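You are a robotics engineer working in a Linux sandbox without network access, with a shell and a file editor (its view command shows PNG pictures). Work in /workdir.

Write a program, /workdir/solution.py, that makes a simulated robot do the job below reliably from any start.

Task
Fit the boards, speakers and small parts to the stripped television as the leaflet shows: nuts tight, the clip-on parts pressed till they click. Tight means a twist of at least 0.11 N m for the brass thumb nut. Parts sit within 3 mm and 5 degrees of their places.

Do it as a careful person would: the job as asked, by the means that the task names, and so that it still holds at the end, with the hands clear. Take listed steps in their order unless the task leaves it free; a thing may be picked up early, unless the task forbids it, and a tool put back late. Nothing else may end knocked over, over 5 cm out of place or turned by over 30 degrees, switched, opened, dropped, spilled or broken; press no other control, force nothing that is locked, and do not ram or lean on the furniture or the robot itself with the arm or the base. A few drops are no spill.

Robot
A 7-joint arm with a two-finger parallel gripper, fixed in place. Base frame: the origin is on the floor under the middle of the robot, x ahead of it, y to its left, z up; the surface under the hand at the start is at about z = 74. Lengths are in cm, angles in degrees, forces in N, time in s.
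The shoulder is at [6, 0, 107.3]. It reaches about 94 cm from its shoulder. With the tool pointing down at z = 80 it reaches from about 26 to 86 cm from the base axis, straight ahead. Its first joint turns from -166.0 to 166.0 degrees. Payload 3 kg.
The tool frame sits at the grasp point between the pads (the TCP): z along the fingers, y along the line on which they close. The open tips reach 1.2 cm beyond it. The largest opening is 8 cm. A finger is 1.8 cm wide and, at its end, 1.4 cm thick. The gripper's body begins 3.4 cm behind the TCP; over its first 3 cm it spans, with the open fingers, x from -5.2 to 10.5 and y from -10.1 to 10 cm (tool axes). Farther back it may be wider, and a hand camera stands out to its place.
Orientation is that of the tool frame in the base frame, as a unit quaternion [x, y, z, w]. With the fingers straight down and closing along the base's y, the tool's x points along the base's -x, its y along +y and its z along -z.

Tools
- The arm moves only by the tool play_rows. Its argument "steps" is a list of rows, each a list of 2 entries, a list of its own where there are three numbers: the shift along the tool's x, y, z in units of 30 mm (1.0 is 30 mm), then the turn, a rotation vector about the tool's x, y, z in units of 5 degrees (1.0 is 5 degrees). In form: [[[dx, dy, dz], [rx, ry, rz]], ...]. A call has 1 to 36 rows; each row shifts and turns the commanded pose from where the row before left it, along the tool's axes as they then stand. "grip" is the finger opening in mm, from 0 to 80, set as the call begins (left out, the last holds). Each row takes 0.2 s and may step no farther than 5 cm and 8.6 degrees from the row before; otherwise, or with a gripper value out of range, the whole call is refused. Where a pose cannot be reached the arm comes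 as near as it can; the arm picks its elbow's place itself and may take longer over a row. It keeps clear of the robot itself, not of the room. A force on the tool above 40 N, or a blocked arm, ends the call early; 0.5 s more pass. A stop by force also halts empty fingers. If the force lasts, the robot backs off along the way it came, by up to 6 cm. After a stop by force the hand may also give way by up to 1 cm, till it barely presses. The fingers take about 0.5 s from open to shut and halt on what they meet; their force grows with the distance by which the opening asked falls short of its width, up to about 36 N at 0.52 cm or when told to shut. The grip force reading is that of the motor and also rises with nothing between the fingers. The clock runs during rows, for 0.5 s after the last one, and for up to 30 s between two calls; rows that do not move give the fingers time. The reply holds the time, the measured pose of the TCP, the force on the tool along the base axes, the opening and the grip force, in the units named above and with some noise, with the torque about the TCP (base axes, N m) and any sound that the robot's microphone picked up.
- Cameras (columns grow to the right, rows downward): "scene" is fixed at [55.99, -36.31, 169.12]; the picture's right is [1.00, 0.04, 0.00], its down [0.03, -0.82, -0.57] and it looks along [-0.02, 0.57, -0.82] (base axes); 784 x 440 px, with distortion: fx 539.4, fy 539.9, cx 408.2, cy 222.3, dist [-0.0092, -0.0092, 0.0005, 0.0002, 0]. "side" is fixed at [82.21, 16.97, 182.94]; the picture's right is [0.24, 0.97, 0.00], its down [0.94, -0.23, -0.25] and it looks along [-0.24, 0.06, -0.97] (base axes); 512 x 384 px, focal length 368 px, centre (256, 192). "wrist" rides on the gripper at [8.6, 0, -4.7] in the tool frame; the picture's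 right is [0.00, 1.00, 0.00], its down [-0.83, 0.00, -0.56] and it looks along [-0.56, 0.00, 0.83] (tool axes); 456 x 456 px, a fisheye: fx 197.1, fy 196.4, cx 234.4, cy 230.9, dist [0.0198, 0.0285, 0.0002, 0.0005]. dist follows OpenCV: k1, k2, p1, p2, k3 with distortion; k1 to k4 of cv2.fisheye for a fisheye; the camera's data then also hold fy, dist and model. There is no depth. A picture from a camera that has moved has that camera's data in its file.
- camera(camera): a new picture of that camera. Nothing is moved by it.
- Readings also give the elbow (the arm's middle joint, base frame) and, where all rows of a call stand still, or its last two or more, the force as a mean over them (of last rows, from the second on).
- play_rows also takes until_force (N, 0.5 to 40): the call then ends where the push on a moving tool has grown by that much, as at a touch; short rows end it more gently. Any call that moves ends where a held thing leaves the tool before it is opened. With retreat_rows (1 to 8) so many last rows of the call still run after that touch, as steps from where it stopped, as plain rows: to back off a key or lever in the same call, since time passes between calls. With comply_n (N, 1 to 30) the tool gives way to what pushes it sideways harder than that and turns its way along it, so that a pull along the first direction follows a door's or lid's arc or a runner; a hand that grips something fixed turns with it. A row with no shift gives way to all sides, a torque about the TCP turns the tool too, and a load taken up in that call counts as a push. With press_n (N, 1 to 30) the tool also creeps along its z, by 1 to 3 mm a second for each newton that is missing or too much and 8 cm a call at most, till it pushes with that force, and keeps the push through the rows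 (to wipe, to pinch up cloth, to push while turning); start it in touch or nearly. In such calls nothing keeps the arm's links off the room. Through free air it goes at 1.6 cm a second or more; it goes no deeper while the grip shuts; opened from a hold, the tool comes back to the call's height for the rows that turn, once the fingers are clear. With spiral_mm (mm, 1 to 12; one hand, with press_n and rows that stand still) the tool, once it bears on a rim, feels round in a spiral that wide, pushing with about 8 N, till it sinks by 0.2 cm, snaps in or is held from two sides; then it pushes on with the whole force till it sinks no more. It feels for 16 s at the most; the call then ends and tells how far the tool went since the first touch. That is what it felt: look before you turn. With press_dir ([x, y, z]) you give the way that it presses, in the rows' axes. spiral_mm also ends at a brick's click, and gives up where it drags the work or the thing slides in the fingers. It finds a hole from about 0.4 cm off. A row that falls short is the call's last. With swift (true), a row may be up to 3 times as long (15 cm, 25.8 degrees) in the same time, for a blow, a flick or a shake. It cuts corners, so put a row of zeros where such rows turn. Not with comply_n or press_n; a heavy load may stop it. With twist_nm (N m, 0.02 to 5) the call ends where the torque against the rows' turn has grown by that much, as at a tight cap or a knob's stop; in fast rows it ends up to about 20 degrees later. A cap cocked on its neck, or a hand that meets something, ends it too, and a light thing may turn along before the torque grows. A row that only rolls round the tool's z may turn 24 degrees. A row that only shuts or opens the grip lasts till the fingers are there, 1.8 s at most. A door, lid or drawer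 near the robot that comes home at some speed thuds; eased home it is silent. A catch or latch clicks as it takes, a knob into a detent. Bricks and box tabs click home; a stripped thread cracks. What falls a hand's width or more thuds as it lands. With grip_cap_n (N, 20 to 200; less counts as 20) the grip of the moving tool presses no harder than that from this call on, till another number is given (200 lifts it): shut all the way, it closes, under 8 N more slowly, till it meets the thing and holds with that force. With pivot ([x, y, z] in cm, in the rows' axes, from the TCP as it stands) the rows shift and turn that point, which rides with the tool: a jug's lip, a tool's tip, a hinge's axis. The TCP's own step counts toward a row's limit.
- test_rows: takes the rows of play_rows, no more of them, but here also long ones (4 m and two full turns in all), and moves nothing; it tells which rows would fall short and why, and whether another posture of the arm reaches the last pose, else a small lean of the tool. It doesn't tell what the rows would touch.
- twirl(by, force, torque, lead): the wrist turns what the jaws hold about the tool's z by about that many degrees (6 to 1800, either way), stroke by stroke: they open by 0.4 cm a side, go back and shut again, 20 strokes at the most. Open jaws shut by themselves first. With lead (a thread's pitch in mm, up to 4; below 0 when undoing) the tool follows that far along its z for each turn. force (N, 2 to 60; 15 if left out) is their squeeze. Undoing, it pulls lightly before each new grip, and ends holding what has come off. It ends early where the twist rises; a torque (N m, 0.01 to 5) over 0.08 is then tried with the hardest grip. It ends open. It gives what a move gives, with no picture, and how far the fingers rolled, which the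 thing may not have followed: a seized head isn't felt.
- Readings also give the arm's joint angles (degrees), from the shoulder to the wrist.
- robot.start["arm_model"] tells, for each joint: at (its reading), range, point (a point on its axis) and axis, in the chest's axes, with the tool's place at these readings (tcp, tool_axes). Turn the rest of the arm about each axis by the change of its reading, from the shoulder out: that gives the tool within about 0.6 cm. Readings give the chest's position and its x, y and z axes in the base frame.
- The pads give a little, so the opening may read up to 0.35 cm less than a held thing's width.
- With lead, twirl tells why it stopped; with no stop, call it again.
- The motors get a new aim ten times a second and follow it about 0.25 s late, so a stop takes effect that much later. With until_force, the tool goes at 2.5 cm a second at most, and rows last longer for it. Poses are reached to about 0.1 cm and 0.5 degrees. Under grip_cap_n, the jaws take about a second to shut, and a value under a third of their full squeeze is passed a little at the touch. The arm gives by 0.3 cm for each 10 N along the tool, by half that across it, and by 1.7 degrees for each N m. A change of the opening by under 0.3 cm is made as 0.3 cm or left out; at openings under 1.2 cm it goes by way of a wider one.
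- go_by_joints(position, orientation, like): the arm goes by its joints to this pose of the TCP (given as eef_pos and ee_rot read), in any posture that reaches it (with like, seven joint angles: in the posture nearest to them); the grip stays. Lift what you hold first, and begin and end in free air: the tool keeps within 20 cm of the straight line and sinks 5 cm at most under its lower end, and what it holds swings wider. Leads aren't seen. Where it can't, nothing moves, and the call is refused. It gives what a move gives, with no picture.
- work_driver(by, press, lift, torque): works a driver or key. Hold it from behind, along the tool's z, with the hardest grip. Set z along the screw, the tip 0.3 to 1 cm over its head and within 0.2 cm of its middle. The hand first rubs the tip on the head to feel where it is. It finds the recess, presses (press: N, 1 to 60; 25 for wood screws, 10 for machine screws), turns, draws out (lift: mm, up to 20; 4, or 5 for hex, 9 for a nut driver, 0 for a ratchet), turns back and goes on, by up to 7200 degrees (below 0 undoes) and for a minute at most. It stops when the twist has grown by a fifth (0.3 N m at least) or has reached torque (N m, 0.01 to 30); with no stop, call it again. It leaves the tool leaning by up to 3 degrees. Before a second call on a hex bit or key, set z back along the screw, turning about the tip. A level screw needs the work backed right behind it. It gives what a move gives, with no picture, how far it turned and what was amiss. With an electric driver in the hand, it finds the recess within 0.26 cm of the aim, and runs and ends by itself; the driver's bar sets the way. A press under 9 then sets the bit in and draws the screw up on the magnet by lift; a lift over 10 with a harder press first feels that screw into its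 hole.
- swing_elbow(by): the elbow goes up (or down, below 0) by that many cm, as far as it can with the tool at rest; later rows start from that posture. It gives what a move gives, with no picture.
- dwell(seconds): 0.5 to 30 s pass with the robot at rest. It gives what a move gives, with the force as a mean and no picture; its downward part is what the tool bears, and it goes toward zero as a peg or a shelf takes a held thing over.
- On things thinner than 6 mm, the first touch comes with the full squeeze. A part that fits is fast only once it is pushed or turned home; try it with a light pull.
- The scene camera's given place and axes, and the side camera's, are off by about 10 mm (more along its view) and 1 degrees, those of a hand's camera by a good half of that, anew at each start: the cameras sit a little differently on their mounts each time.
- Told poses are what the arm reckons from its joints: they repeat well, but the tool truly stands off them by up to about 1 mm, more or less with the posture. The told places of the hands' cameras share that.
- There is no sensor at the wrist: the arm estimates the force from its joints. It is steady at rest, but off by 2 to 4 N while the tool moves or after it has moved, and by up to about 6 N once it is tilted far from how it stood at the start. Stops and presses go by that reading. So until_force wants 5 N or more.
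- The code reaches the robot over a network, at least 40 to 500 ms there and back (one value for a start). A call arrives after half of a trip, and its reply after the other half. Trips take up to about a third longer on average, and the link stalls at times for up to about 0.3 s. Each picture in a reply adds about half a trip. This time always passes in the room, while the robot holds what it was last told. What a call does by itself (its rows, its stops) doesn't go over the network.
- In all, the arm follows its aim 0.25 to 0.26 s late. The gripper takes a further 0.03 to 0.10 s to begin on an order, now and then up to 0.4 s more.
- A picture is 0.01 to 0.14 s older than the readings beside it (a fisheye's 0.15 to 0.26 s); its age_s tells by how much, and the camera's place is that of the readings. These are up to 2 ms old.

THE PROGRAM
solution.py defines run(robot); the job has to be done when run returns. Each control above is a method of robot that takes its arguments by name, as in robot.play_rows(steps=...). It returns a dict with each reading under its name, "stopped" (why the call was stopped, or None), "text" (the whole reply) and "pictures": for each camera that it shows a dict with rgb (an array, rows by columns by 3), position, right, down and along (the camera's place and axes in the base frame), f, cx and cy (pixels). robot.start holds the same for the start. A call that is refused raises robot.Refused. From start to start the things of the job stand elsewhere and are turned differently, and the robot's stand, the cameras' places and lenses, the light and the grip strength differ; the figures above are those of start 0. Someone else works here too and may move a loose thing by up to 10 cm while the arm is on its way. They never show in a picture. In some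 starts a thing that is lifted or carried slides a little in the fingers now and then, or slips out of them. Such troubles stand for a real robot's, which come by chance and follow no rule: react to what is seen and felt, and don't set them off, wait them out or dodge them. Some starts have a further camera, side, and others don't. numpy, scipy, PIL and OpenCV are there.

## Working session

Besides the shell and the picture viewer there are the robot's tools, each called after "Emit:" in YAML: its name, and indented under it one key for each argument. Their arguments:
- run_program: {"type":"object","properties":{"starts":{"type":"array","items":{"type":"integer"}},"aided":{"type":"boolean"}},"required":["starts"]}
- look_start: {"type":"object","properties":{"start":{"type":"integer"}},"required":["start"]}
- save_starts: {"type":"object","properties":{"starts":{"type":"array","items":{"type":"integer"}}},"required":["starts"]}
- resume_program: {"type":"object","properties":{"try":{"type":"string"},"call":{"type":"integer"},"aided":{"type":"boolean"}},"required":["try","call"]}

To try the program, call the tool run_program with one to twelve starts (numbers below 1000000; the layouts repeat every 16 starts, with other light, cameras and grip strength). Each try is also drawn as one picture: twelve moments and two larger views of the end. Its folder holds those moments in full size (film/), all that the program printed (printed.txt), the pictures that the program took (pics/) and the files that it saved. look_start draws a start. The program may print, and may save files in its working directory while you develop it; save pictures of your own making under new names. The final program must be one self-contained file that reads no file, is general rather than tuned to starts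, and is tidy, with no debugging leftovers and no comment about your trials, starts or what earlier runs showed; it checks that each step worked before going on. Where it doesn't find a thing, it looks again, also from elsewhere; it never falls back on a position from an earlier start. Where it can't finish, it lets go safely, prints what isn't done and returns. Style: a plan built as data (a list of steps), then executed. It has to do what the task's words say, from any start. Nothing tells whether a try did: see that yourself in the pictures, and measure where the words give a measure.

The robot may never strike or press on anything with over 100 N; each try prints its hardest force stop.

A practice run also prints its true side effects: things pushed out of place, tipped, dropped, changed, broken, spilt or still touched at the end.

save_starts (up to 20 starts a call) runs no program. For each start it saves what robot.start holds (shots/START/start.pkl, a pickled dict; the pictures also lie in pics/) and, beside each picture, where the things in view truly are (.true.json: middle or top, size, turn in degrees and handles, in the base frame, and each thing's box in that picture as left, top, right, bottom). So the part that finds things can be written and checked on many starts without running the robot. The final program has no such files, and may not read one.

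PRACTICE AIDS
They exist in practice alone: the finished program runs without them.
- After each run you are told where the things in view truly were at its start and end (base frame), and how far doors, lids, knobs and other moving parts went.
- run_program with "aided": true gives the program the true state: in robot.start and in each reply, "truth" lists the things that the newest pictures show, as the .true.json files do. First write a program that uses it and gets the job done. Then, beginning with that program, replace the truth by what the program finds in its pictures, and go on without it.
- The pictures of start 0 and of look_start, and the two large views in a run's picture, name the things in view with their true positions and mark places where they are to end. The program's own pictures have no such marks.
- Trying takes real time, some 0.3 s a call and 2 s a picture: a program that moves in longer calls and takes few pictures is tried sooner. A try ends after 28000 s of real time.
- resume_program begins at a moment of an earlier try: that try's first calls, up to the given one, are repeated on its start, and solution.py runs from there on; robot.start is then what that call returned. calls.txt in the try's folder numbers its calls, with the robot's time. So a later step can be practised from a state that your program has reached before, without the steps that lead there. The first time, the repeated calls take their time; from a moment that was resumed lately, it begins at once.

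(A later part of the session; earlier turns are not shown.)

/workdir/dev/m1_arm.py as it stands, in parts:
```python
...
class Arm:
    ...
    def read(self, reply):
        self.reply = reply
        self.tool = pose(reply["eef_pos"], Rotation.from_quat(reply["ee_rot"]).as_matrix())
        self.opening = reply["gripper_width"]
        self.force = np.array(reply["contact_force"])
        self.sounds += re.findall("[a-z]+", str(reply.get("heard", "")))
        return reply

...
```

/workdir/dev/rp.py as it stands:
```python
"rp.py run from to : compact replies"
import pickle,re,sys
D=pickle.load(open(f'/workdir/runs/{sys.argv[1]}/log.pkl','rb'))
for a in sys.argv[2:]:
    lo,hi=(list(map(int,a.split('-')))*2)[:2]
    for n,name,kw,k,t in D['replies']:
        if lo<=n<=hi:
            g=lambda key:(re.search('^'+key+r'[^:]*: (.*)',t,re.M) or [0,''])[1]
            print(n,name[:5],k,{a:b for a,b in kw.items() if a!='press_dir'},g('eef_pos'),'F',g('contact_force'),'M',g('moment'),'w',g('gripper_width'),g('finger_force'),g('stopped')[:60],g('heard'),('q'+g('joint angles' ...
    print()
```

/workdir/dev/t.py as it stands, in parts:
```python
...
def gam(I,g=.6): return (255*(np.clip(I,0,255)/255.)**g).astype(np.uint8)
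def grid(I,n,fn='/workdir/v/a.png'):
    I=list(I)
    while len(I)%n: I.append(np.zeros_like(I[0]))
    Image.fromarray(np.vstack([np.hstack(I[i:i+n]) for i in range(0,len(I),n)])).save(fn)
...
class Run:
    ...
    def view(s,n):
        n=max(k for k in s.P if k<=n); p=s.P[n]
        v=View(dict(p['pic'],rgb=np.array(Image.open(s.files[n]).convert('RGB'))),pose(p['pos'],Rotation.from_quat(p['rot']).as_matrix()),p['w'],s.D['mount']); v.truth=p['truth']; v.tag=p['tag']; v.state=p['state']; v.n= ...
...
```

```bash
cd /workdir; python dev/rp.py 017_start1 227-238; python - <<'EOF'
exec(open('/workdir/dev/t.py').read())
R=Run('017_start1'); I=[gam(cv2.resize(R.view(n).rgb[130:400,100:370],None,fx=1.5,fy=1.5,interpolation=cv2.INTER_CUBIC)) for n in (228,230,236)]
grid(I,3)
for n in (223,228,230,236): print(n,[(t['name'][-5:],t['centre'],t['yaw'],t['tilt']) for t in R.view(n).truth if 'main b' in t['name'] or 'nut' in t['name'] and t['centre'][2]>77])
EOF
```

```text
227 play_ 10 {'until_force': 6} [65.69, -1.07, 79.73] F [-1.6, 0.7, 0.8] M [0.04, -0.03, 0.1] w 1.5 39.1 the force on the tool changed by as much as was asked; the c  
229 play_ 12 {'press_n': 6} [65.71, -1.05, 79.71] F [-5.6, 2.5, 6.3] M [-0.1, -0.28, 0.18] w 1.5 38.8   
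231 play_ 4 {'grip': 22.5} [65.7, -1.05, 79.71] F [-3.2, 1.3, 0.5] M [-0.13, -0.32, 0.15] w 2.3 0.0   
232 play_ 13 {} [65.76, -1.01, 79.55] F [-1.4, 1.2, 3.3] M [0.07, -0.18, 0.02] w 2.28 0.1   
233 play_ 1 {} [65.65, -1.04, 79.68] F [-1.4, -3.5, 0.7] M [0.34, -0.1, -0.11] w 2.3 0.0   
234 play_ 4 {'grip': 0.0} [65.6, -1.03, 79.65] F [-2.5, -3.2, 1.2] M [0.47, -0.23, -0.02] w 0.0 30.3   
235 play_ 12 {'twist_nm': 0.15} [65.57, -0.99, 79.59] F [-4.1, 0.3, 1.6] M [0.06, -0.45, -0.05] w 0.0 30.6   
237 play_ 4 {'grip': 22.5} [65.57, -1.03, 79.54] F [-2.3, 1.1, 0.1] M [-0.01, -0.18, -0.08] w 2.21 0.1   
238 play_ 12 {} [65.61, -1.04, 79.56] F [0.2, -2.4, -0.7] M [0.39, 0.01, 0.03] w 2.21 0.1   

223 [('board', [61.7, -7.0, 78.6], -90.0, 0), ('b nut', [65.7, -0.9, 80.4], 83.0, 1)]
228 [('board', [61.7, -7.0, 78.6], -90.0, 0), ('b nut', [65.7, -1.0, 78.9], 83.0, 0)]
230 [('board', [61.7, -7.0, 78.6], -90.0, 0), ('b nut', [65.7, -1.0, 78.8], -53.0, 0)]
236 [('board', [66.0, -7.4, 78.6], -86.0, 0), ('b nut', [69.5, -1.0, 78.8], 110.0, 0)]
```

View /workdir/v/a.png

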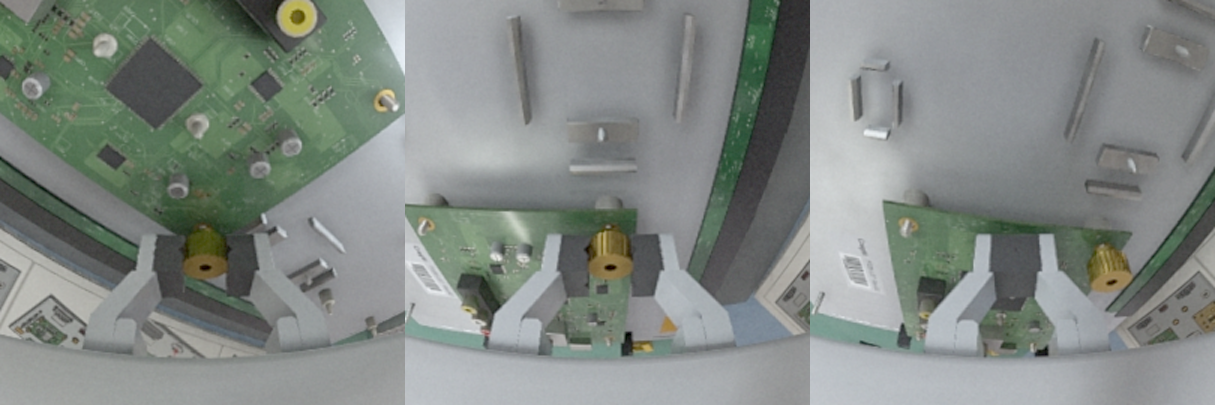

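```bash
cd /workdir; ls dev runs 2>/dev/null | head -100; wc -l dev/m*.py; cat dev/m0_core.py dev/m1_arm.py
```

```text
dev:
ba.py
base.py
build.py
c_find.py
c_id.py
c_plan.py
e1.py
e10.py
e11.py
e12.py
e2.py
e3.py
e4.py
e5.py
e6.py
e7.py
e8.py
e9.py
f_parts.py
f_parts2.py
f_tv.py
lg.py
m0_core.py
m1_arm.py
m1b_stuff.py
m2_solid.py
m2b_models.py
m2c_parts.py
m3_find.py
m3b_search.py
m3c_parts.py
m4_world.py
m5_hand.py
m6_eyes.py
m7_find.py
m8_fit.py
rp.py
shapes.py
show.py
t.py
x_rec.py

runs:
002_start1
003_start0
004_start0
005_start0
006_start0
007_start0
007_start1
007_start2
007_start3
007_start4
007_start5
007_start6
007_start7
008_start10
008_start11
008_start12
008_start13
008_start14
008_start15
008_start8
008_start9
009_start0
010_start0
011_start0
012_start0
012_start14
012_start4
012_start8
013_start10
013_start13
013_start2
013_start20
013_start24
013_start7
014_start1
014_start3
014_start5
015_start1
016_start1
017_start1
017_start12
017_start3
017_start5
017_start9
  150 dev/m0_core.py
  148 dev/m1_arm.py
   46 dev/m1b_stuff.py
  243 dev/m2_solid.py
   32 dev/m2b_models.py
   10 dev/m2c_parts.py
   42 dev/m3_find.py
  111 dev/m3b_search.py
  136 dev/m3c_parts.py
  174 dev/m4_world.py
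  167 dev/m5_hand.py
  140 dev/m6_eyes.py
   65 dev/m7_find.py
  162 dev/m8_fit.py
 1626 total
"""Refit the stripped television as its leaflet shows.

Everything is found with the wrist camera by fitting simple solid models to its pictures.
Lengths are in cm and poses are 4 x 4 matrices in the robot's base frame unless said otherwise.
"""
import collections
import functools
import itertools
import math
import re

import cv2
import numpy as np
from scipy.ndimage import distance_transform_edt
from scipy.spatial.transform import Rotation

X, Y, Z = np.eye(3)


class Trouble(Exception):
    """A step did not come off; the message says how."""


# ---------------------------------------------------------------- geometry

def unit(v):
    v = np.asarray(v, float)
    return v / (np.linalg.norm(v, axis=-1, keepdims=True) + 1e-12)


def turn(axis, degrees):
    return Rotation.from_rotvec(np.asarray(axis, float) * math.radians(degrees)).as_matrix()


def pose(place=(0, 0, 0), axes=None):
    T = np.eye(4)
    T[:3, 3] = place
    if axes is not None:
        T[:3, :3] = axes
    return T


def inverse(T):
    return pose(-T[:3, :3].T @ T[:3, 3], T[:3, :3].T)


def apply(T, points):
    return np.asarray(points, float) @ T[:3, :3].T + T[:3, 3]


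def shifted(T, by):
    return pose(T[:3, 3] + by, T[:3, :3])


def raised(T, by):
    return shifted(T, Z * by)


def twist(six):
    """The pose for a shift and a rotation vector."""
    return pose(six[:3], Rotation.from_rotvec(six[3:6]).as_matrix())


def gap(A, B):
    """Distance and angle (degrees) between two poses."""
    cosine = (np.trace(A[:3, :3].T @ B[:3, :3]) - 1) / 2
    return np.linalg.norm(A[:3, 3] - B[:3, 3]), math.degrees(math.acos(np.clip(cosine, -1, 1)))


def angle(a, b):
    return math.degrees(math.acos(np.clip(unit(a) @ unit(b), -1, 1)))


def swing(a, b):
    """The smallest rotation that takes direction a to direction b, as a rotation vector."""
    return unit(np.cross(a, b)) * math.radians(angle(a, b))


def heading(v):
    return math.degrees(math.atan2(v[1], v[0]))


def downward(yaw):
    """Axes of the tool pointing down with its x (the camera's side) along a heading."""
    return turn(Z, yaw) @ np.diag([1.0, -1.0, -1.0])


# ---------------------------------------------------------------- pictures

class View:
    """A picture of the wrist camera. `told` is its told pose, `tool` the TCP's pose then."""

    def __init__(self, picture, tool, opening, mount):
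        self.rgb = np.asarray(picture["rgb"])
        u, _, vt = np.linalg.svd(np.array([picture[k] for k in ("right", "down", "along")]).T)
        self.told = pose(picture["position"], u @ vt)
        self.tool, self.opening = tool, opening
        self.focal = np.array([picture["f"], picture.get("fy", picture["f"])])
        self.centre = np.array([picture["cx"], picture["cy"]])
        self.bend = [float(k) for k in picture["dist"][:4]]
        self.correct(mount)

    def correct(self, mount):
        """Apply the calibration: shift and turn of the camera, scale and shift of its picture."""
        self.T = self.told @ twist(mount)
        self.eye = self.T[:3, 3]
        self.f = self.focal * (1 + mount[6])
        self.c = self.centre + mount[7:9]
        self.bundle = None

    def stretch(self, theta):
        t2, k = theta * theta, self.bend
        return 1 + t2 * (k[0] + t2 * (k[1] + t2 * (k[2] + t2 * k[3])))

    def pixel(self, q):
        """Column and row of points that are given in the camera's frame."""
        r = np.hypot(q[..., 0], q[..., 1]) + 1e-9
        theta = np.minimum(np.arctan2(r, q[..., 2]), 1.5)
        scale = theta * self.stretch(theta) / r
        return [q[..., k] * scale * float(self.f[k]) + float(self.c[k]) for k in (0, 1)]

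    def project(self, points):
        return np.stack(self.pixel((points - self.eye) @ self.T[:3, :3]), -1)

    def rays(self, pixels):
        m = (np.asarray(pixels, float) - self.c) / self.f
        bent = np.hypot(m[..., 0], m[..., 1]) + 1e-9
        theta = bent
        for _ in range(10):
            theta = bent / self.stretch(theta)
        q = np.concatenate([m * (np.sin(theta) / bent)[..., None], np.cos(theta)[..., None]], -1)
        return q @ self.T[:3, :3].T


def sample(image, pixels):
    """Bilinear lookup of an image at an array of pixel positions."""
    flat = np.asarray(pixels, np.float32).reshape(-1, 2)
    count, width = len(flat), 512
    padded = np.zeros((count // width + 1, width, 2), np.float32)
    padded.reshape(-1, 2)[:count] = flat
    out = cv2.remap(image, padded, None, cv2.INTER_LINEAR)
    return out.reshape(-1, *image.shape[2:])[:count].reshape(*pixels.shape[:-1], *image.shape[2:])


def plane_grid(T, x0, x1, y0, y1, step):
    """Points of a regular grid on the xy plane of T; rows run along y."""
    xs, ys = np.meshgrid(np.arange(x0, x1, step), np.arange(y0, y1, step))
    return apply(T, np.stack([xs, ys, np.zeros_like(xs)], -1))


# ---------------------------------------------------------------- the arm

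STILL = [[0, 0, 0], [0, 0, 0]]
CAMERA = np.array([8.6, 0, -4.7])   # in the tool's frame


class Linkage:
    """The arm's joints, to tell beforehand which poses it takes with its elbow up."""

    def __init__(self, start):
        model, chest = start["arm_model"], np.array(start["chest position"])
        self.readings, self.limits = np.radians(model["at"]), np.radians(model["range"])
        self.points, self.axes = np.array(model["point"]) + chest, unit(model["axis"])
        self.tool = pose(model["tcp"] + chest, np.array(model["tool_axes"]).T)
        self.shoulder = self.points[1]

    def forward(self, joints):
        """The tool's pose, and a point on each joint's axis and its direction."""
        spins = Rotation.from_rotvec(self.axes * (joints - self.readings)[:, None]).as_matrix()
        T, points, axes = np.eye(4), np.empty((7, 3)), np.empty((7, 3))
        for k, (point, spin) in enumerate(zip(self.points, spins)):
            points[k], axes[k] = apply(T, point), T[:3, :3] @ self.axes[k]
            T = T @ pose(point - spin @ point, spin)
        return T @ self.tool, points, axes

    def solve(self, T):
        """Joint angles in degrees for a pose, or None."""
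        outward = heading(T[:3, 3] - 15 * T[:3, 2] - self.shoulder)
        roll = (heading(T[:3, 0] * 2 + np.cross(T[:3, 1], -Z)) - outward - 45) % 360 + 45
        joints = np.radians([outward, 45, 0, 90, 0, 45, 180 - roll])
        for _ in range(25):
            now, points, axes = self.forward(joints)
            spin = cv2.Rodrigues(T[:3, :3] @ now[:3, :3].T)[0].ravel()
            miss = np.concatenate([(T[:3, 3] - now[:3, 3]) / 30, spin, [-joints[2]]])
            if abs(miss).max() < 0.002:
                return np.degrees(joints)
            J = np.vstack([np.cross(axes, now[:3, 3] - points).T / 30, axes.T, np.eye(7)[2]])
            change = np.linalg.solve(J.T @ J + 1e-4 * np.eye(7), J.T @ miss)
            joints = np.clip(joints + change / max(1, 2 * abs(change).max()), *self.limits.T)
        return None

    def strain(self, T):
        """0 for an easy pose, more toward the ends of the joints' ranges, infinite out of reach."""
        joints = self.solve(T) if np.linalg.norm(T[:3, 3] - 21 * T[:3, 2] - self.shoulder) < 83 else None
        if joints is None:
            return math.inf
        spare = np.minimum(joints - np.degrees(self.limits[:, 0]), np.degrees(self.limits[:, 1]) - joints)
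        near_end = max(np.max(1 - spare / (20, 8, 20, 12, 20, 25, 30)), (50 - joints[3]) / 15, 0)
        bent_wrist = abs(math.sin(math.radians(joints[4]))) * max(1 - abs(joints[5]) / 50, 0)
        return math.inf if spare[6] < 8 or abs(joints[4]) > 95 else near_end + 2 * bent_wrist


class Arm:
    """Moves the tool through poses and keeps the latest readings."""

    def __init__(self, robot):
        self.robot = robot
        self.linkage = Linkage(robot.start)
        self.shoulder = self.linkage.shoulder
        self.mount = np.zeros(9)
        self.sounds = []
        self.read(robot.start)

    def read(self, reply):
        self.reply = reply
        self.tool = pose(reply["eef_pos"], Rotation.from_quat(reply["ee_rot"]).as_matrix())
        self.opening = reply["gripper_width"]
        self.force = np.array(reply["contact_force"])
        self.sounds += re.findall("[a-z]+", str(reply.get("heard", "")))
        return reply

    def split(self, T):
        """A pose as place, lean from straight down, and roll counted from straight outward."""
        lean = swing(-Z, T[:3, 2])
        x = Rotation.from_rotvec(-lean).apply(T[:3, 0])
        roll = (heading(x) - heading(T[:3, 3] - self.shoulder) - 45) % 360 + 45
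        return np.concatenate([T[:3, 3], lean, [roll]])

    def join(self, s):
        yaw = s[6] + heading(s[:3] - self.shoulder)
        return pose(s[:3], Rotation.from_rotvec(s[3:6]).as_matrix() @ downward(yaw))

    def between(self, A, B, step, degrees, eased=False):
        """Poses along the straight way from A to B, rolling the way that joint 7 allows."""
        a, b = self.split(A), self.split(B)
        if gap(A, B)[1] < 25:
            b[6] = a[6] + (b[6] - a[6] + 180) % 360 - 180
        ends = [self.join(a + (b - a) * t) for t in np.linspace(0, 1, 5)]
        swept = 4 * max(gap(P, Q)[1] for P, Q in zip(ends, ends[1:]))
        count = max(gap(A, B)[0] / step, swept / degrees) * (1.5 if eased else 1)
        shares = np.linspace(0, 1, max(1, math.ceil(count)) + 1)[1:]
        if eased:
            shares = shares * shares * (3 - 2 * shares)
        states = a + (b - a) * shares[:, None]
        out = np.vstack([a, b, states])[:, :2] - self.shoulder[:2]
        radii = np.linalg.norm(out, axis=1)
        states[:, :2] += (unit(out) * np.maximum(min(*radii[:2], 36) - radii, 0)[:, None])[2:]
        return [self.join(state) for state in states]

    def rows(self, poses, step, degrees, eased=False, pause=0):
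        rows, last = [], self.tool
        for goal in poses:
            rows += [STILL] * (pause if rows else 0)
            for T in self.between(last, goal, step, degrees, eased):
                D = inverse(last) @ T
                spin = Rotation.from_matrix(D[:3, :3]).as_rotvec(degrees=True)
                rows.append([(D[:3, 3] / 3).tolist(), (spin / 5).tolist()])
                last = T
        return rows

    def play(self, rows, **options):
        """Play any number of rows; False if they were stopped."""
        for at in range(0, len(rows), 36):
            if self.read(self.robot.play_rows(steps=rows[at:at + 36], **options))["stopped"]:
                return False
        return True

    def go(self, *poses, step=4.5, degrees=8.0, eased=False, rest=0, **options):
        """Move through poses; False if the move was stopped or fell short."""
        done = self.play(self.rows(poses, step, degrees, eased, pause=1) + [STILL] * rest, **options)
        distance, off = gap(self.tool, poses[-1])
        return done and distance < 0.8 and off < 3

    def grip(self, opening):
        return self.play([STILL] * 4, grip=round(10 * float(opening), 1))

    def press(self, force, **options):
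        """Push straight down."""
        return self.play([STILL] * 10, press_n=force, press_dir=(-self.tool[2, :3]).tolist(), **options)

    def roll(self, degrees, pace=22, sink=0, **options):
        """Turn the tool about its z, clockwise from behind, while it goes on by `sink`."""
        count = math.ceil(abs(degrees) / pace)
        return self.play([[[0, 0, sink / 3 / count], [0, 0, degrees / 5 / count]]] * count, **options)

    def lift_elbow(self):
        """Bring the elbow back up if it has wandered aside."""
        joints = self.linkage.solve(self.tool)
        if joints is not None:
            sunk = self.linkage.forward(np.radians(joints))[1][3, 2] - self.reply["elbow"][2]
            if sunk > 5:
                self.read(self.robot.swing_elbow(by=sunk - 1))

    def look(self):
        picture = self.robot.camera(camera="wrist")["pictures"]["wrist"]
        return View(picture, self.tool.copy(), self.opening, self.mount)
```

```bash
cd /workdir; cat dev/m1b_stuff.py dev/m2_solid.py dev/m2b_models.py dev/m2c_parts.py
```

```text
# ---------------------------------------------------------------- colours

# stuff: usual colour where it faces up, spread of its log brightness and of its hue, whether it mirrors
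LOOKS = {
    "mat": ((75, 110, 98), 0.22, 0.035, False), "table": ((107, 133, 156), 0.25, 0.04, False),
    "steel": ((152, 159, 165), 0.27, 0.035, False), "metal": ((135, 137, 135), 0.3, 0.04, True),
    "black": ((13, 14, 15), 0.38, 0.06, False), "charcoal": ((49, 51, 51), 0.25, 0.04, False),
    "grey": ((78, 82, 84), 0.22, 0.04, False), "white": ((185, 187, 177), 0.25, 0.04, False),
    "brass": ((172, 143, 62), 0.38, 0.06, True), "yellow": ((160, 128, 38), 0.3, 0.06, False),
    "orange": ((155, 115, 38), 0.25, 0.06, False), "red": ((78, 46, 47), 0.27, 0.05, False),
    "green": ((74, 104, 74), 0.23, 0.05, False), "blue": ((44, 72, 116), 0.23, 0.06, False),
    "tan": ((147, 131, 85), 0.22, 0.045, False), "wood": ((125, 108, 72), 0.35, 0.06, False),
    "hole": ((35, 38, 35), 0.5, 0.12, False), "label": ((170, 177, 184), 0.4, 0.04, False),
    "paper": ((200, 198, 178), 0.35, 0.05, False), "unknown": ((90, 90, 90), 0.8, 0.3, False),
}
STUFFS = list(LOOKS)
UNKNOWN = STUFFS.index("unknown")
COLOURS, BRIGHTNESS_SPREAD, HUE_SPREAD, MIRRORS = (np.array(column) for column in zip(*LOOKS.values()))
PLAIN = ~MIRRORS & (BRIGHTNESS_SPREAD < 0.39)


def log_colour(rgb):
    return np.log(np.asarray(rgb, np.float32) + 10)


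def shades(colours):
    """Log colours as brightness and as hue, which is a complex number."""
    r, g, b = np.moveaxis(colours, -1, 0)
    return (r + g + b) / 3, (r - b) * 0.707 + (2 * g - r - b) * 0.408j


def likeness(shade, usual, spread, tint):
    """Log likelihood of shades about a usual one, whose hue may be stronger or paler; a stray one gets 0."""
    strength = abs(usual[1]) + 1e-6
    off = (shade[1] - usual[1]) * (np.conj(usual[1]) + 1e-6) / strength
    along = tint + 0.2 * strength
    misfit = ((shade[0] - usual[0]) / spread) ** 2 + (off.real / along) ** 2 + (off.imag / tint) ** 2
    return np.maximum(-misfit / 2 - np.log(spread * tint * along), 0)


def looks_like(shade, stuff, flank):
    """The likeness to stuffs that face up or, darker, aside."""
    brightness, hue = (a[stuff] for a in shades(log_colour(COLOURS)))
    spread, tint = (a.astype(np.float32)[stuff] for a in (BRIGHTNESS_SPREAD, HUE_SPREAD))
    flank = np.asarray(flank, np.float32)
    return likeness(shade, (brightness - 0.4 * flank, hue), spread + 0.08 * flank, tint + 0.025 * flank)
# ---------------------------------------------------------------- solid models

def box(stuff, xs, ys, zs):
    return stuff, np.array([xs, ys, zs], float).T, -1


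def block(stuff, x, y, length, width, zs):
    return box(stuff, (x - length / 2, x + length / 2), (y - width / 2, y + width / 2), zs)


def post(stuff, x, y, diameter, zs):
    return stuff, block(stuff, x, y, diameter, diameter, zs)[1], 2


def boss(stuff, x, z, diameter, ys):
    return stuff, np.array([(x - diameter / 2, x + diameter / 2), ys, (z - diameter / 2, z + diameter / 2)]).T, 1


class Solid:
    """A union of boxes and cylinders, each of one stuff."""

    def __init__(self, pieces):
        self.pieces = pieces
        self.stuff = np.array([STUFFS.index(p[0]) for p in pieces])
        ends = np.array([p[1] for p in pieces])
        self.mid, self.half = ends.mean(1), abs(ends[:, 1] - ends[:, 0]) / 2
        self.axis = np.array([p[2] for p in pieces])
        self.round = (self.axis[:, None] >= 0) & (self.axis[:, None] != np.arange(3))
        self.low, self.high = (self.mid - self.half).min(0), (self.mid + self.half).max(0)
        self.centre, self.radius = (self.low + self.high) / 2, np.linalg.norm(self.high - self.low) / 2

    def cast(self, eye, rays):
        """Depth, stuff and surface normal where each ray first meets the solid."""
        depth, stuff, normal = np.full(len(rays), np.inf), np.full(len(rays), -1), np.zeros(rays.shape)
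        rays = np.where(abs(rays) < 1e-9, 1e-9, rays)
        offsets = self.mid - eye
        near = (offsets ** 2).sum(1)[:, None] - (offsets @ rays.T) ** 2 <= (self.half ** 2).sum(1)[:, None]
        for k in np.flatnonzero(near.any(1)):
            some = np.flatnonzero(near[k])
            start, way, curved = -offsets[k] / self.half[k], rays[some] / self.half[k], self.round[k]
            middle, spread = -start / way, 1 / abs(way)
            if curved.any():
                a, b = (way[:, curved] ** 2).sum(1), way[:, curved] @ start[curved]
                root = b * b - a * ((start[curved] ** 2).sum() - 1)
                middle[:, curved] = (-b / a)[:, None]
                spread[:, curved] = (np.sign(root) * np.sqrt(abs(root)) / a)[:, None]
            enter = (middle - spread).max(1)
            hit = (enter < (middle + spread).min(1)) & (enter > 0) & (enter < depth[some])
            face = (middle - spread).argmax(1)[hit]
            spot = start + way[hit] * enter[hit, None]
            facing = np.where(curved[face][:, None], curved, np.eye(3)[face])
            depth[some[hit]], stuff[some[hit]], normal[some[hit]] = enter[hit], self.stuff[k], unit(spot * facing)
        return depth, stuff, normal

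    def distance(self, points):
        """Signed distance of each point from the solid."""
        q = abs(points[:, None] - self.mid)
        radial = np.sqrt((q * q * self.round).sum(-1, keepdims=True))
        q = np.where(self.round, radial, q) - self.half
        outside = np.sqrt((np.maximum(q, 0) ** 2 / (1 + self.round)).sum(-1))
        return (outside + np.minimum(q.max(-1), 0)).min(1)

    def top(self, points):
        """Height of the solid's upper side over each point's x and y; -inf beside it."""
        over = (abs(points[..., None, :2] - self.mid[:, :2]) <= self.half[:, :2]).all(-1)
        return np.where(over, self.mid[:, 2] + self.half[:, 2], -np.inf).max(-1)

    def edges(self, eye, spacing):
        """Points along the edges and outlines that face the eye, their directions and pieces."""
        found = []
        for k, (mid, half, axis) in enumerate(zip(self.mid, self.half, self.axis)):
            seen = (eye - mid) / half
            lines = []
            if axis < 0:
                for a in range(3):
                    b, c = (a + 1) % 3, (a + 2) % 3
                    for sb, sc in itertools.product((-1, 1), repeat=2):
                        if max(sb * seen[b], sc * seen[c]) > 1:
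                            lines.append((a, sb * np.eye(3)[b] + sc * np.eye(3)[c]))
            else:
                b, c = np.eye(3)[(axis + 1) % 3], np.eye(3)[(axis + 2) % 3]
                t = np.linspace(0, 2 * np.pi, max(10, int(6.3 * (half @ b) / spacing)), endpoint=False)[:, None]
                ring = np.cos(t) * b + np.sin(t) * c
                for side in (-1, 1):
                    shown = (ring @ seen > 1) | (side * seen[axis] > 1)
                    found.append((k, ring[shown] + side * np.eye(3)[axis], (np.cos(t) * c - np.sin(t) * b)[shown]))
                far = math.hypot(seen @ b, seen @ c)
                for side in (-1, 1) if far > 1 else ():
                    at = math.atan2(seen @ c, seen @ b) + side * math.acos(1 / far)
                    lines.append((axis, math.cos(at) * b + math.sin(at) * c))
            for a, base in lines:
                count = int(2 * half[a] / spacing + 0.3)
                steps = (np.arange(count)[:, None] * 2 + 1) / max(count, 1) - 1
                found.append((k, base + steps * np.eye(3)[a], np.tile(np.eye(3)[a], (count, 1))))
        piece = np.concatenate([np.full(len(f[1]), f[0]) for f in found])
        points = self.mid[piece] + self.half[piece] * np.concatenate([f[1] for f in found])
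        return points, np.concatenate([f[2] for f in found]), piece


def cast_scene(scene, eye, rays):
    """Depth, stuff, normal and index of the thing met, for a list of (solid, pose)."""
    depth, normal = np.full(len(rays), np.inf), np.zeros(rays.shape)
    stuff, thing = np.full((2, len(rays)), -1)
    for index, (solid, T) in enumerate(scene):
        offset = apply(T, solid.centre) - eye
        some = np.flatnonzero(offset @ offset - (rays @ offset) ** 2 <= solid.radius ** 2)
        if len(some):
            d, s, n = solid.cast(apply(inverse(T), eye), rays[some] @ T[:3, :3])
            first = d < depth[some]
            some = some[first]
            depth[some], stuff[some], normal[some], thing[some] = d[first], s[first], n[first] @ T[:3, :3].T, index
    return depth, stuff, normal, thing


class Bundle:
    """A fixed grid of rays from one eye that remembers where they met each posed solid."""

    def __init__(self, eye, rays):
        self.eye, self.shape, self.rays, self.known = eye, rays.shape[:2], rays.reshape(-1, 3), {}

    def cast(self, scene):
        """Depth, stuff and whether the surface faces aside, for each ray."""
        count = len(self.rays)
        depth, stuff, flank = np.full(count, np.inf), np.full(count, UNKNOWN), np.ones(count, bool)
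        if len(self.known) > 3 * len(scene):
            self.known.clear()
        for solid, T in scene:
            key = solid.mid.tobytes(), T.tobytes()
                away, made_of, normal, _ = cast_scene([(solid, T)], self.eye, self.rays)
                met = np.flatnonzero(made_of >= 0)
                self.known[key] = met, away[met], made_of[met], normal[met, 2] < 0.5
            met, away, made_of, aside = self.known[key]
            first = away < depth[met]
            depth[met[first]], stuff[met[first]], flank[met[first]] = away[first], made_of[first], aside[first]
        return [a.reshape(self.shape) for a in (depth, stuff, flank)]


def hand_in_view(opening):
    """What the hand hides from its camera, a little oversize, in the tool's frame."""
    pieces = [box("unknown", (-3, 3), (-10.5, 10.5), (-10, -3.3))]
    for side in (-1, 1):
        y = side * opening / 2
        pieces += [box("unknown", (-0.98, 0.98), (y - side * 0.03, y + side * 1.1), (-1.1, 0.95)),
                   box("unknown", (-1.15, 1.15), (y + side * 0.1, y + side * 2.7), (-3.4, -0.6))]
    return Solid(pieces)


# ---------------------------------------------------------------- fitting models to edges

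def in_picture(view, pixels):
    return (np.linalg.norm(pixels - view.c, axis=-1) < 226) & (abs(pixels - 227.5) < 222).all(-1)


class Marks:
    """Where the edges of a posed solid are found in one view, within `reach` pixels of the model's."""

    def __init__(self, view, solid, T, others, reach, spacing=2.5):
        self.view = view
        eye = apply(inverse(T), view.eye)
        distance = max(solid.distance(eye[None])[0], 4) + 1
        points, ways, piece = solid.edges(eye, spacing * distance / view.f[0])
        world = apply(T, points)
        pixels = view.project(world)
        along = view.project(world + 0.01 * ways @ T[:3, :3].T) - pixels
        span = np.linalg.norm(world - view.eye, axis=1)
        keep = in_picture(view, pixels) & (np.linalg.norm(along, axis=1) > 0.003 * view.f[0] / span)
        points, piece, pixels, along, span = (a[keep] for a in (points, piece, pixels, unit(along), span))
        across = along[:, ::-1] * (1, -1)
        scene = [(solid, T), (hand_in_view(view.opening), view.tool)] + others
        offsets = np.array([-2.6, -0.8, -0.03, 0.03, 0.8, 2.6])[:, None, None]
        met = cast_scene(scene, view.eye, view.rays(pixels + across * offsets).reshape(-1, 3))
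        depth, stuff, normal, thing = (a.reshape(6, len(pixels), *a.shape[1:]) for a in met)
        stuff = np.where(stuff < 0, UNKNOWN, stuff)
        keep = (abs(depth[2:4] - span) < 0.012 * span).any(0) & (depth[2:4].min(0) > 0.988 * span) & (thing != 1).all(0)
        crease = ((normal[1] * normal[4]).sum(1) < 0.5) & (stuff == stuff[0]).all(0) & (thing == 0).all(0)
        keep &= (stuff[1] != stuff[4]) | (thing[1] != thing[4]) | crease
        self.points, self.piece, pixels, along, self.across = (a[keep] for a in (points, piece, pixels, along, across))
        self.search(pixels, along, stuff[1, keep], stuff[4, keep], reach)

    def search(self, pixels, along, before, after, reach):
        steps = np.arange(-reach - 1, reach + 1.01, 0.5)
        spots = pixels[:, None] + self.across[:, None] * steps[:, None]
        image = self.view.rgb.astype(np.float32)
        colour = sum(sample(image, spots + along[:, None] * s) for s in (-1, 0, 1)) / 3
        slope = (colour[:, 2:] - colour[:, :-2]) / (colour.mean((1, 2), keepdims=True) * 0.6 + 30)
        expected = np.log(COLOURS[after] / COLOURS[before])
        known = (np.linalg.norm(expected, axis=1) > 0.5) & PLAIN[before] & PLAIN[after]
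        signed = (slope * unit(COLOURS[after] - COLOURS[before])[:, None]).sum(-1)
        strength = np.where(known[:, None], np.maximum(signed, 0), np.linalg.norm(slope, axis=-1))
        left, middle, right = strength[:, :-2], strength[:, 1:-1], strength[:, 2:]
        offsets = steps[2:-2]
        merit = (middle >= left) * (middle > right) * np.sqrt(middle) * np.exp(-0.6 * (offsets / reach) ** 2)
        best = np.arange(len(pixels)), merit.argmax(1)
        peak = np.where(merit[best] > 0, middle[best], 0)
        fine = (left[best] - right[best]) / np.minimum(left[best] + right[best] - 2 * middle[best], -1e-6) / 4
        self.pixels, self.offset = pixels, offsets[best[1]] + np.clip(fine, -0.25, 0.25)
        self.target = (pixels * self.across).sum(1) + self.offset
        self.weight = np.clip((peak - 0.04) / 0.2, 0, 1) * np.where(known, 1, 0.6)

    def errors(self, T):
        return (self.view.project(apply(T, self.points)) * self.across).sum(1) - self.target


def adjust(errors, weights, x, spread, tolerance):
    """Robust least squares for x, held toward zero by `spread`; gives x and its covariance."""
    e = errors(x)
    J = np.stack([(errors(x + d) - e) / d.sum() for d in np.diag(spread * 1e-3)], 1) * spread
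    start = x = x / spread
    for _ in range(8):
        now = e + J @ (x - start)
        w = 4 * weights / (1 + (now / tolerance) ** 2) ** 2
        H = J.T @ (J * w[:, None]) + np.eye(len(x))
        x = x - np.linalg.solve(H, J.T @ (w * now) + x)
    return x * spread, np.linalg.inv(H) * np.outer(spread, spread)


class Fit:
    """A pose fitted to edges, with how many edge points were sought and how many were found in their places."""

    def __init__(self, T, found, sought):
        self.T, self.found, self.sought, self.share = T, found, sought + 10, found / (sought + 10)


def fit(views, solid, T, others, spread, reaches=(4, 2, 2), about=None):
    """Refine a pose by the edges in some views.

    `spread` says how far it may shift along and turn about (degrees) the axes of `about`, by default its middle.
    """
    spread = np.concatenate([spread[:3], np.radians(spread[3:])])
    about, x = T @ pose(solid.centre) if about is None else about, np.zeros(6)

    def posed(x):
        return about @ twist(x) @ inverse(about) @ T

    def errors(x):
        return np.concatenate([m.errors(posed(x)) for m in marks])

    for reach in reaches:
        marks = [Marks(view, solid, posed(x), others, reach) for view in views]
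        weights = np.concatenate([m.weight for m in marks])
        x = adjust(errors, weights, x, spread, reach / 3.3)[0]
    return Fit(posed(x), weights @ np.exp(-(errors(x) / 0.8) ** 2), len(weights))
# ---------------------------------------------------------------- the chassis and the bench

BOTH = (-1, 1)


def corners(x, y, dx, dy):
    return [(x + a * dx, y + b * dy) for b in (1, -1) for a in BOTH]


def pocket(stuff, x, y, length, width, height, walled=0.67, wall=0.25):
    """Four low walls with open corners round a place for a part of the given size."""
    length, width = length + 0.08, width + 0.08
    return ([block(stuff, x, y + s * (width + wall) / 2, length * walled, wall, (0, height)) for s in BOTH]
            + [block(stuff, x + s * (length + wall) / 2, y, wall, width * walled, (0, height)) for s in BOTH])


STUDS = corners(10, 1.4, 6, 4)
CHASSIS = Solid(
    [block("steel", 0, -0.03, 41.2, 24.66, (-0.3, 0)), block("black", 0, -0.03, 41.4, 24.7, (-1.6, -0.3)),
     block("orange", 17.22, 10.33, 3.35, 1.73, (-0.1, 0.02)), block("label", 10.5, -6.4, 6.2, 2.7, (-0.1, 0.02)),
     box("green", (-12.63, 12.63), (9.74, 10.9), (-0.1, 0.03)), box("charcoal", (-13.3, 13.3), (10.9, 13.5), (-0.1, 0.05))]
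    + pocket("black", 0, -10.6, 4.2, 1.6, 0.65) + pocket("black", -17, -5.5, 2.8, 1.8, 0.65)
    + pocket("metal", -7, -5.8, 2.2, 1.2, 0.4) + pocket("metal", -0.5, -4, 2.2, 1.2, 0.4)
    + pocket("metal", -2, 5.2, 7, 4.8, 0.5, walled=0.52)
    + [block("metal", -2 + s * 2.2, 5.2, 0.8, 2.4, (0, 0.4)) for s in BOTH]
    + [post("metal", -2 + s * 2.2, 5.2, 0.26, (0.4, 0.9)) for s in BOTH]
    + [post("metal", x, y, 0.36, (0, 1.9)) for x, y in STUDS]
    + [post("metal", 12 * a + 3.85 * b, -10.4, 0.36, (0, 1.65)) for a in BOTH for b in BOTH]
    + [post("white", x, y, d, zs) for x, y in corners(-12.8, 2.2, 4.8, 3.6)
       for d, zs in ((0.9, (0, 0.92)), (0.3, (0.92, 1.65)))]
    + [block("black", 18.6, 1.4 + s * 5.68, 0.97, 0.28, (0, 1.73)) for s in BOTH]
    + [block("black", x, y, 0.23, 0.92, (0, 1.73)) for x, y in corners(18.6, 1.4, 0.37, 5.36)])
TABLE_TOP, MAT_TOP = -2.43, -1.63
BENCH = Solid(
    [box("table", (-85, 67), (-24.15, 50), (-5, TABLE_TOP)), box("wood", (-85, 67), (-24.6, -24.15), (-5, TABLE_TOP)),
     block("grey", 0, -21.2, 40, 1.2, (-2.5, TABLE_TOP + 0.01))]
    + [block(stuff, *outline, zs) for outline in ((0, -3.6, 90, 34), (58.4, 19, 17.2, 34.6))
       for stuff, zs in (("mat", (MAT_TOP - 0.05, MAT_TOP)), ("wood", (TABLE_TOP, MAT_TOP - 0.05)))]
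    + [block("wood", x, 6.6, 0.8, 7.8, (MAT_TOP, MAT_TOP + 1)) for x in (-37.6, -32.4, 31.9, 37.1)]
    + [block("wood", x, -3.4, 0.6, 3, (MAT_TOP, MAT_TOP + 1)) for x in (-40.9, -39.1)]
    + [block("wood", x, -12.05, 0.5, 7, (MAT_TOP, MAT_TOP + 0.9)) for x in (41.05, 42.1)]
    + [box("unknown", (x - 1.5, x + 1.5), (y, 34), (MAT_TOP, -0.9)) for x, y in ((52.5, 8), (58.3, 6.7), (63.8, 4))])
```

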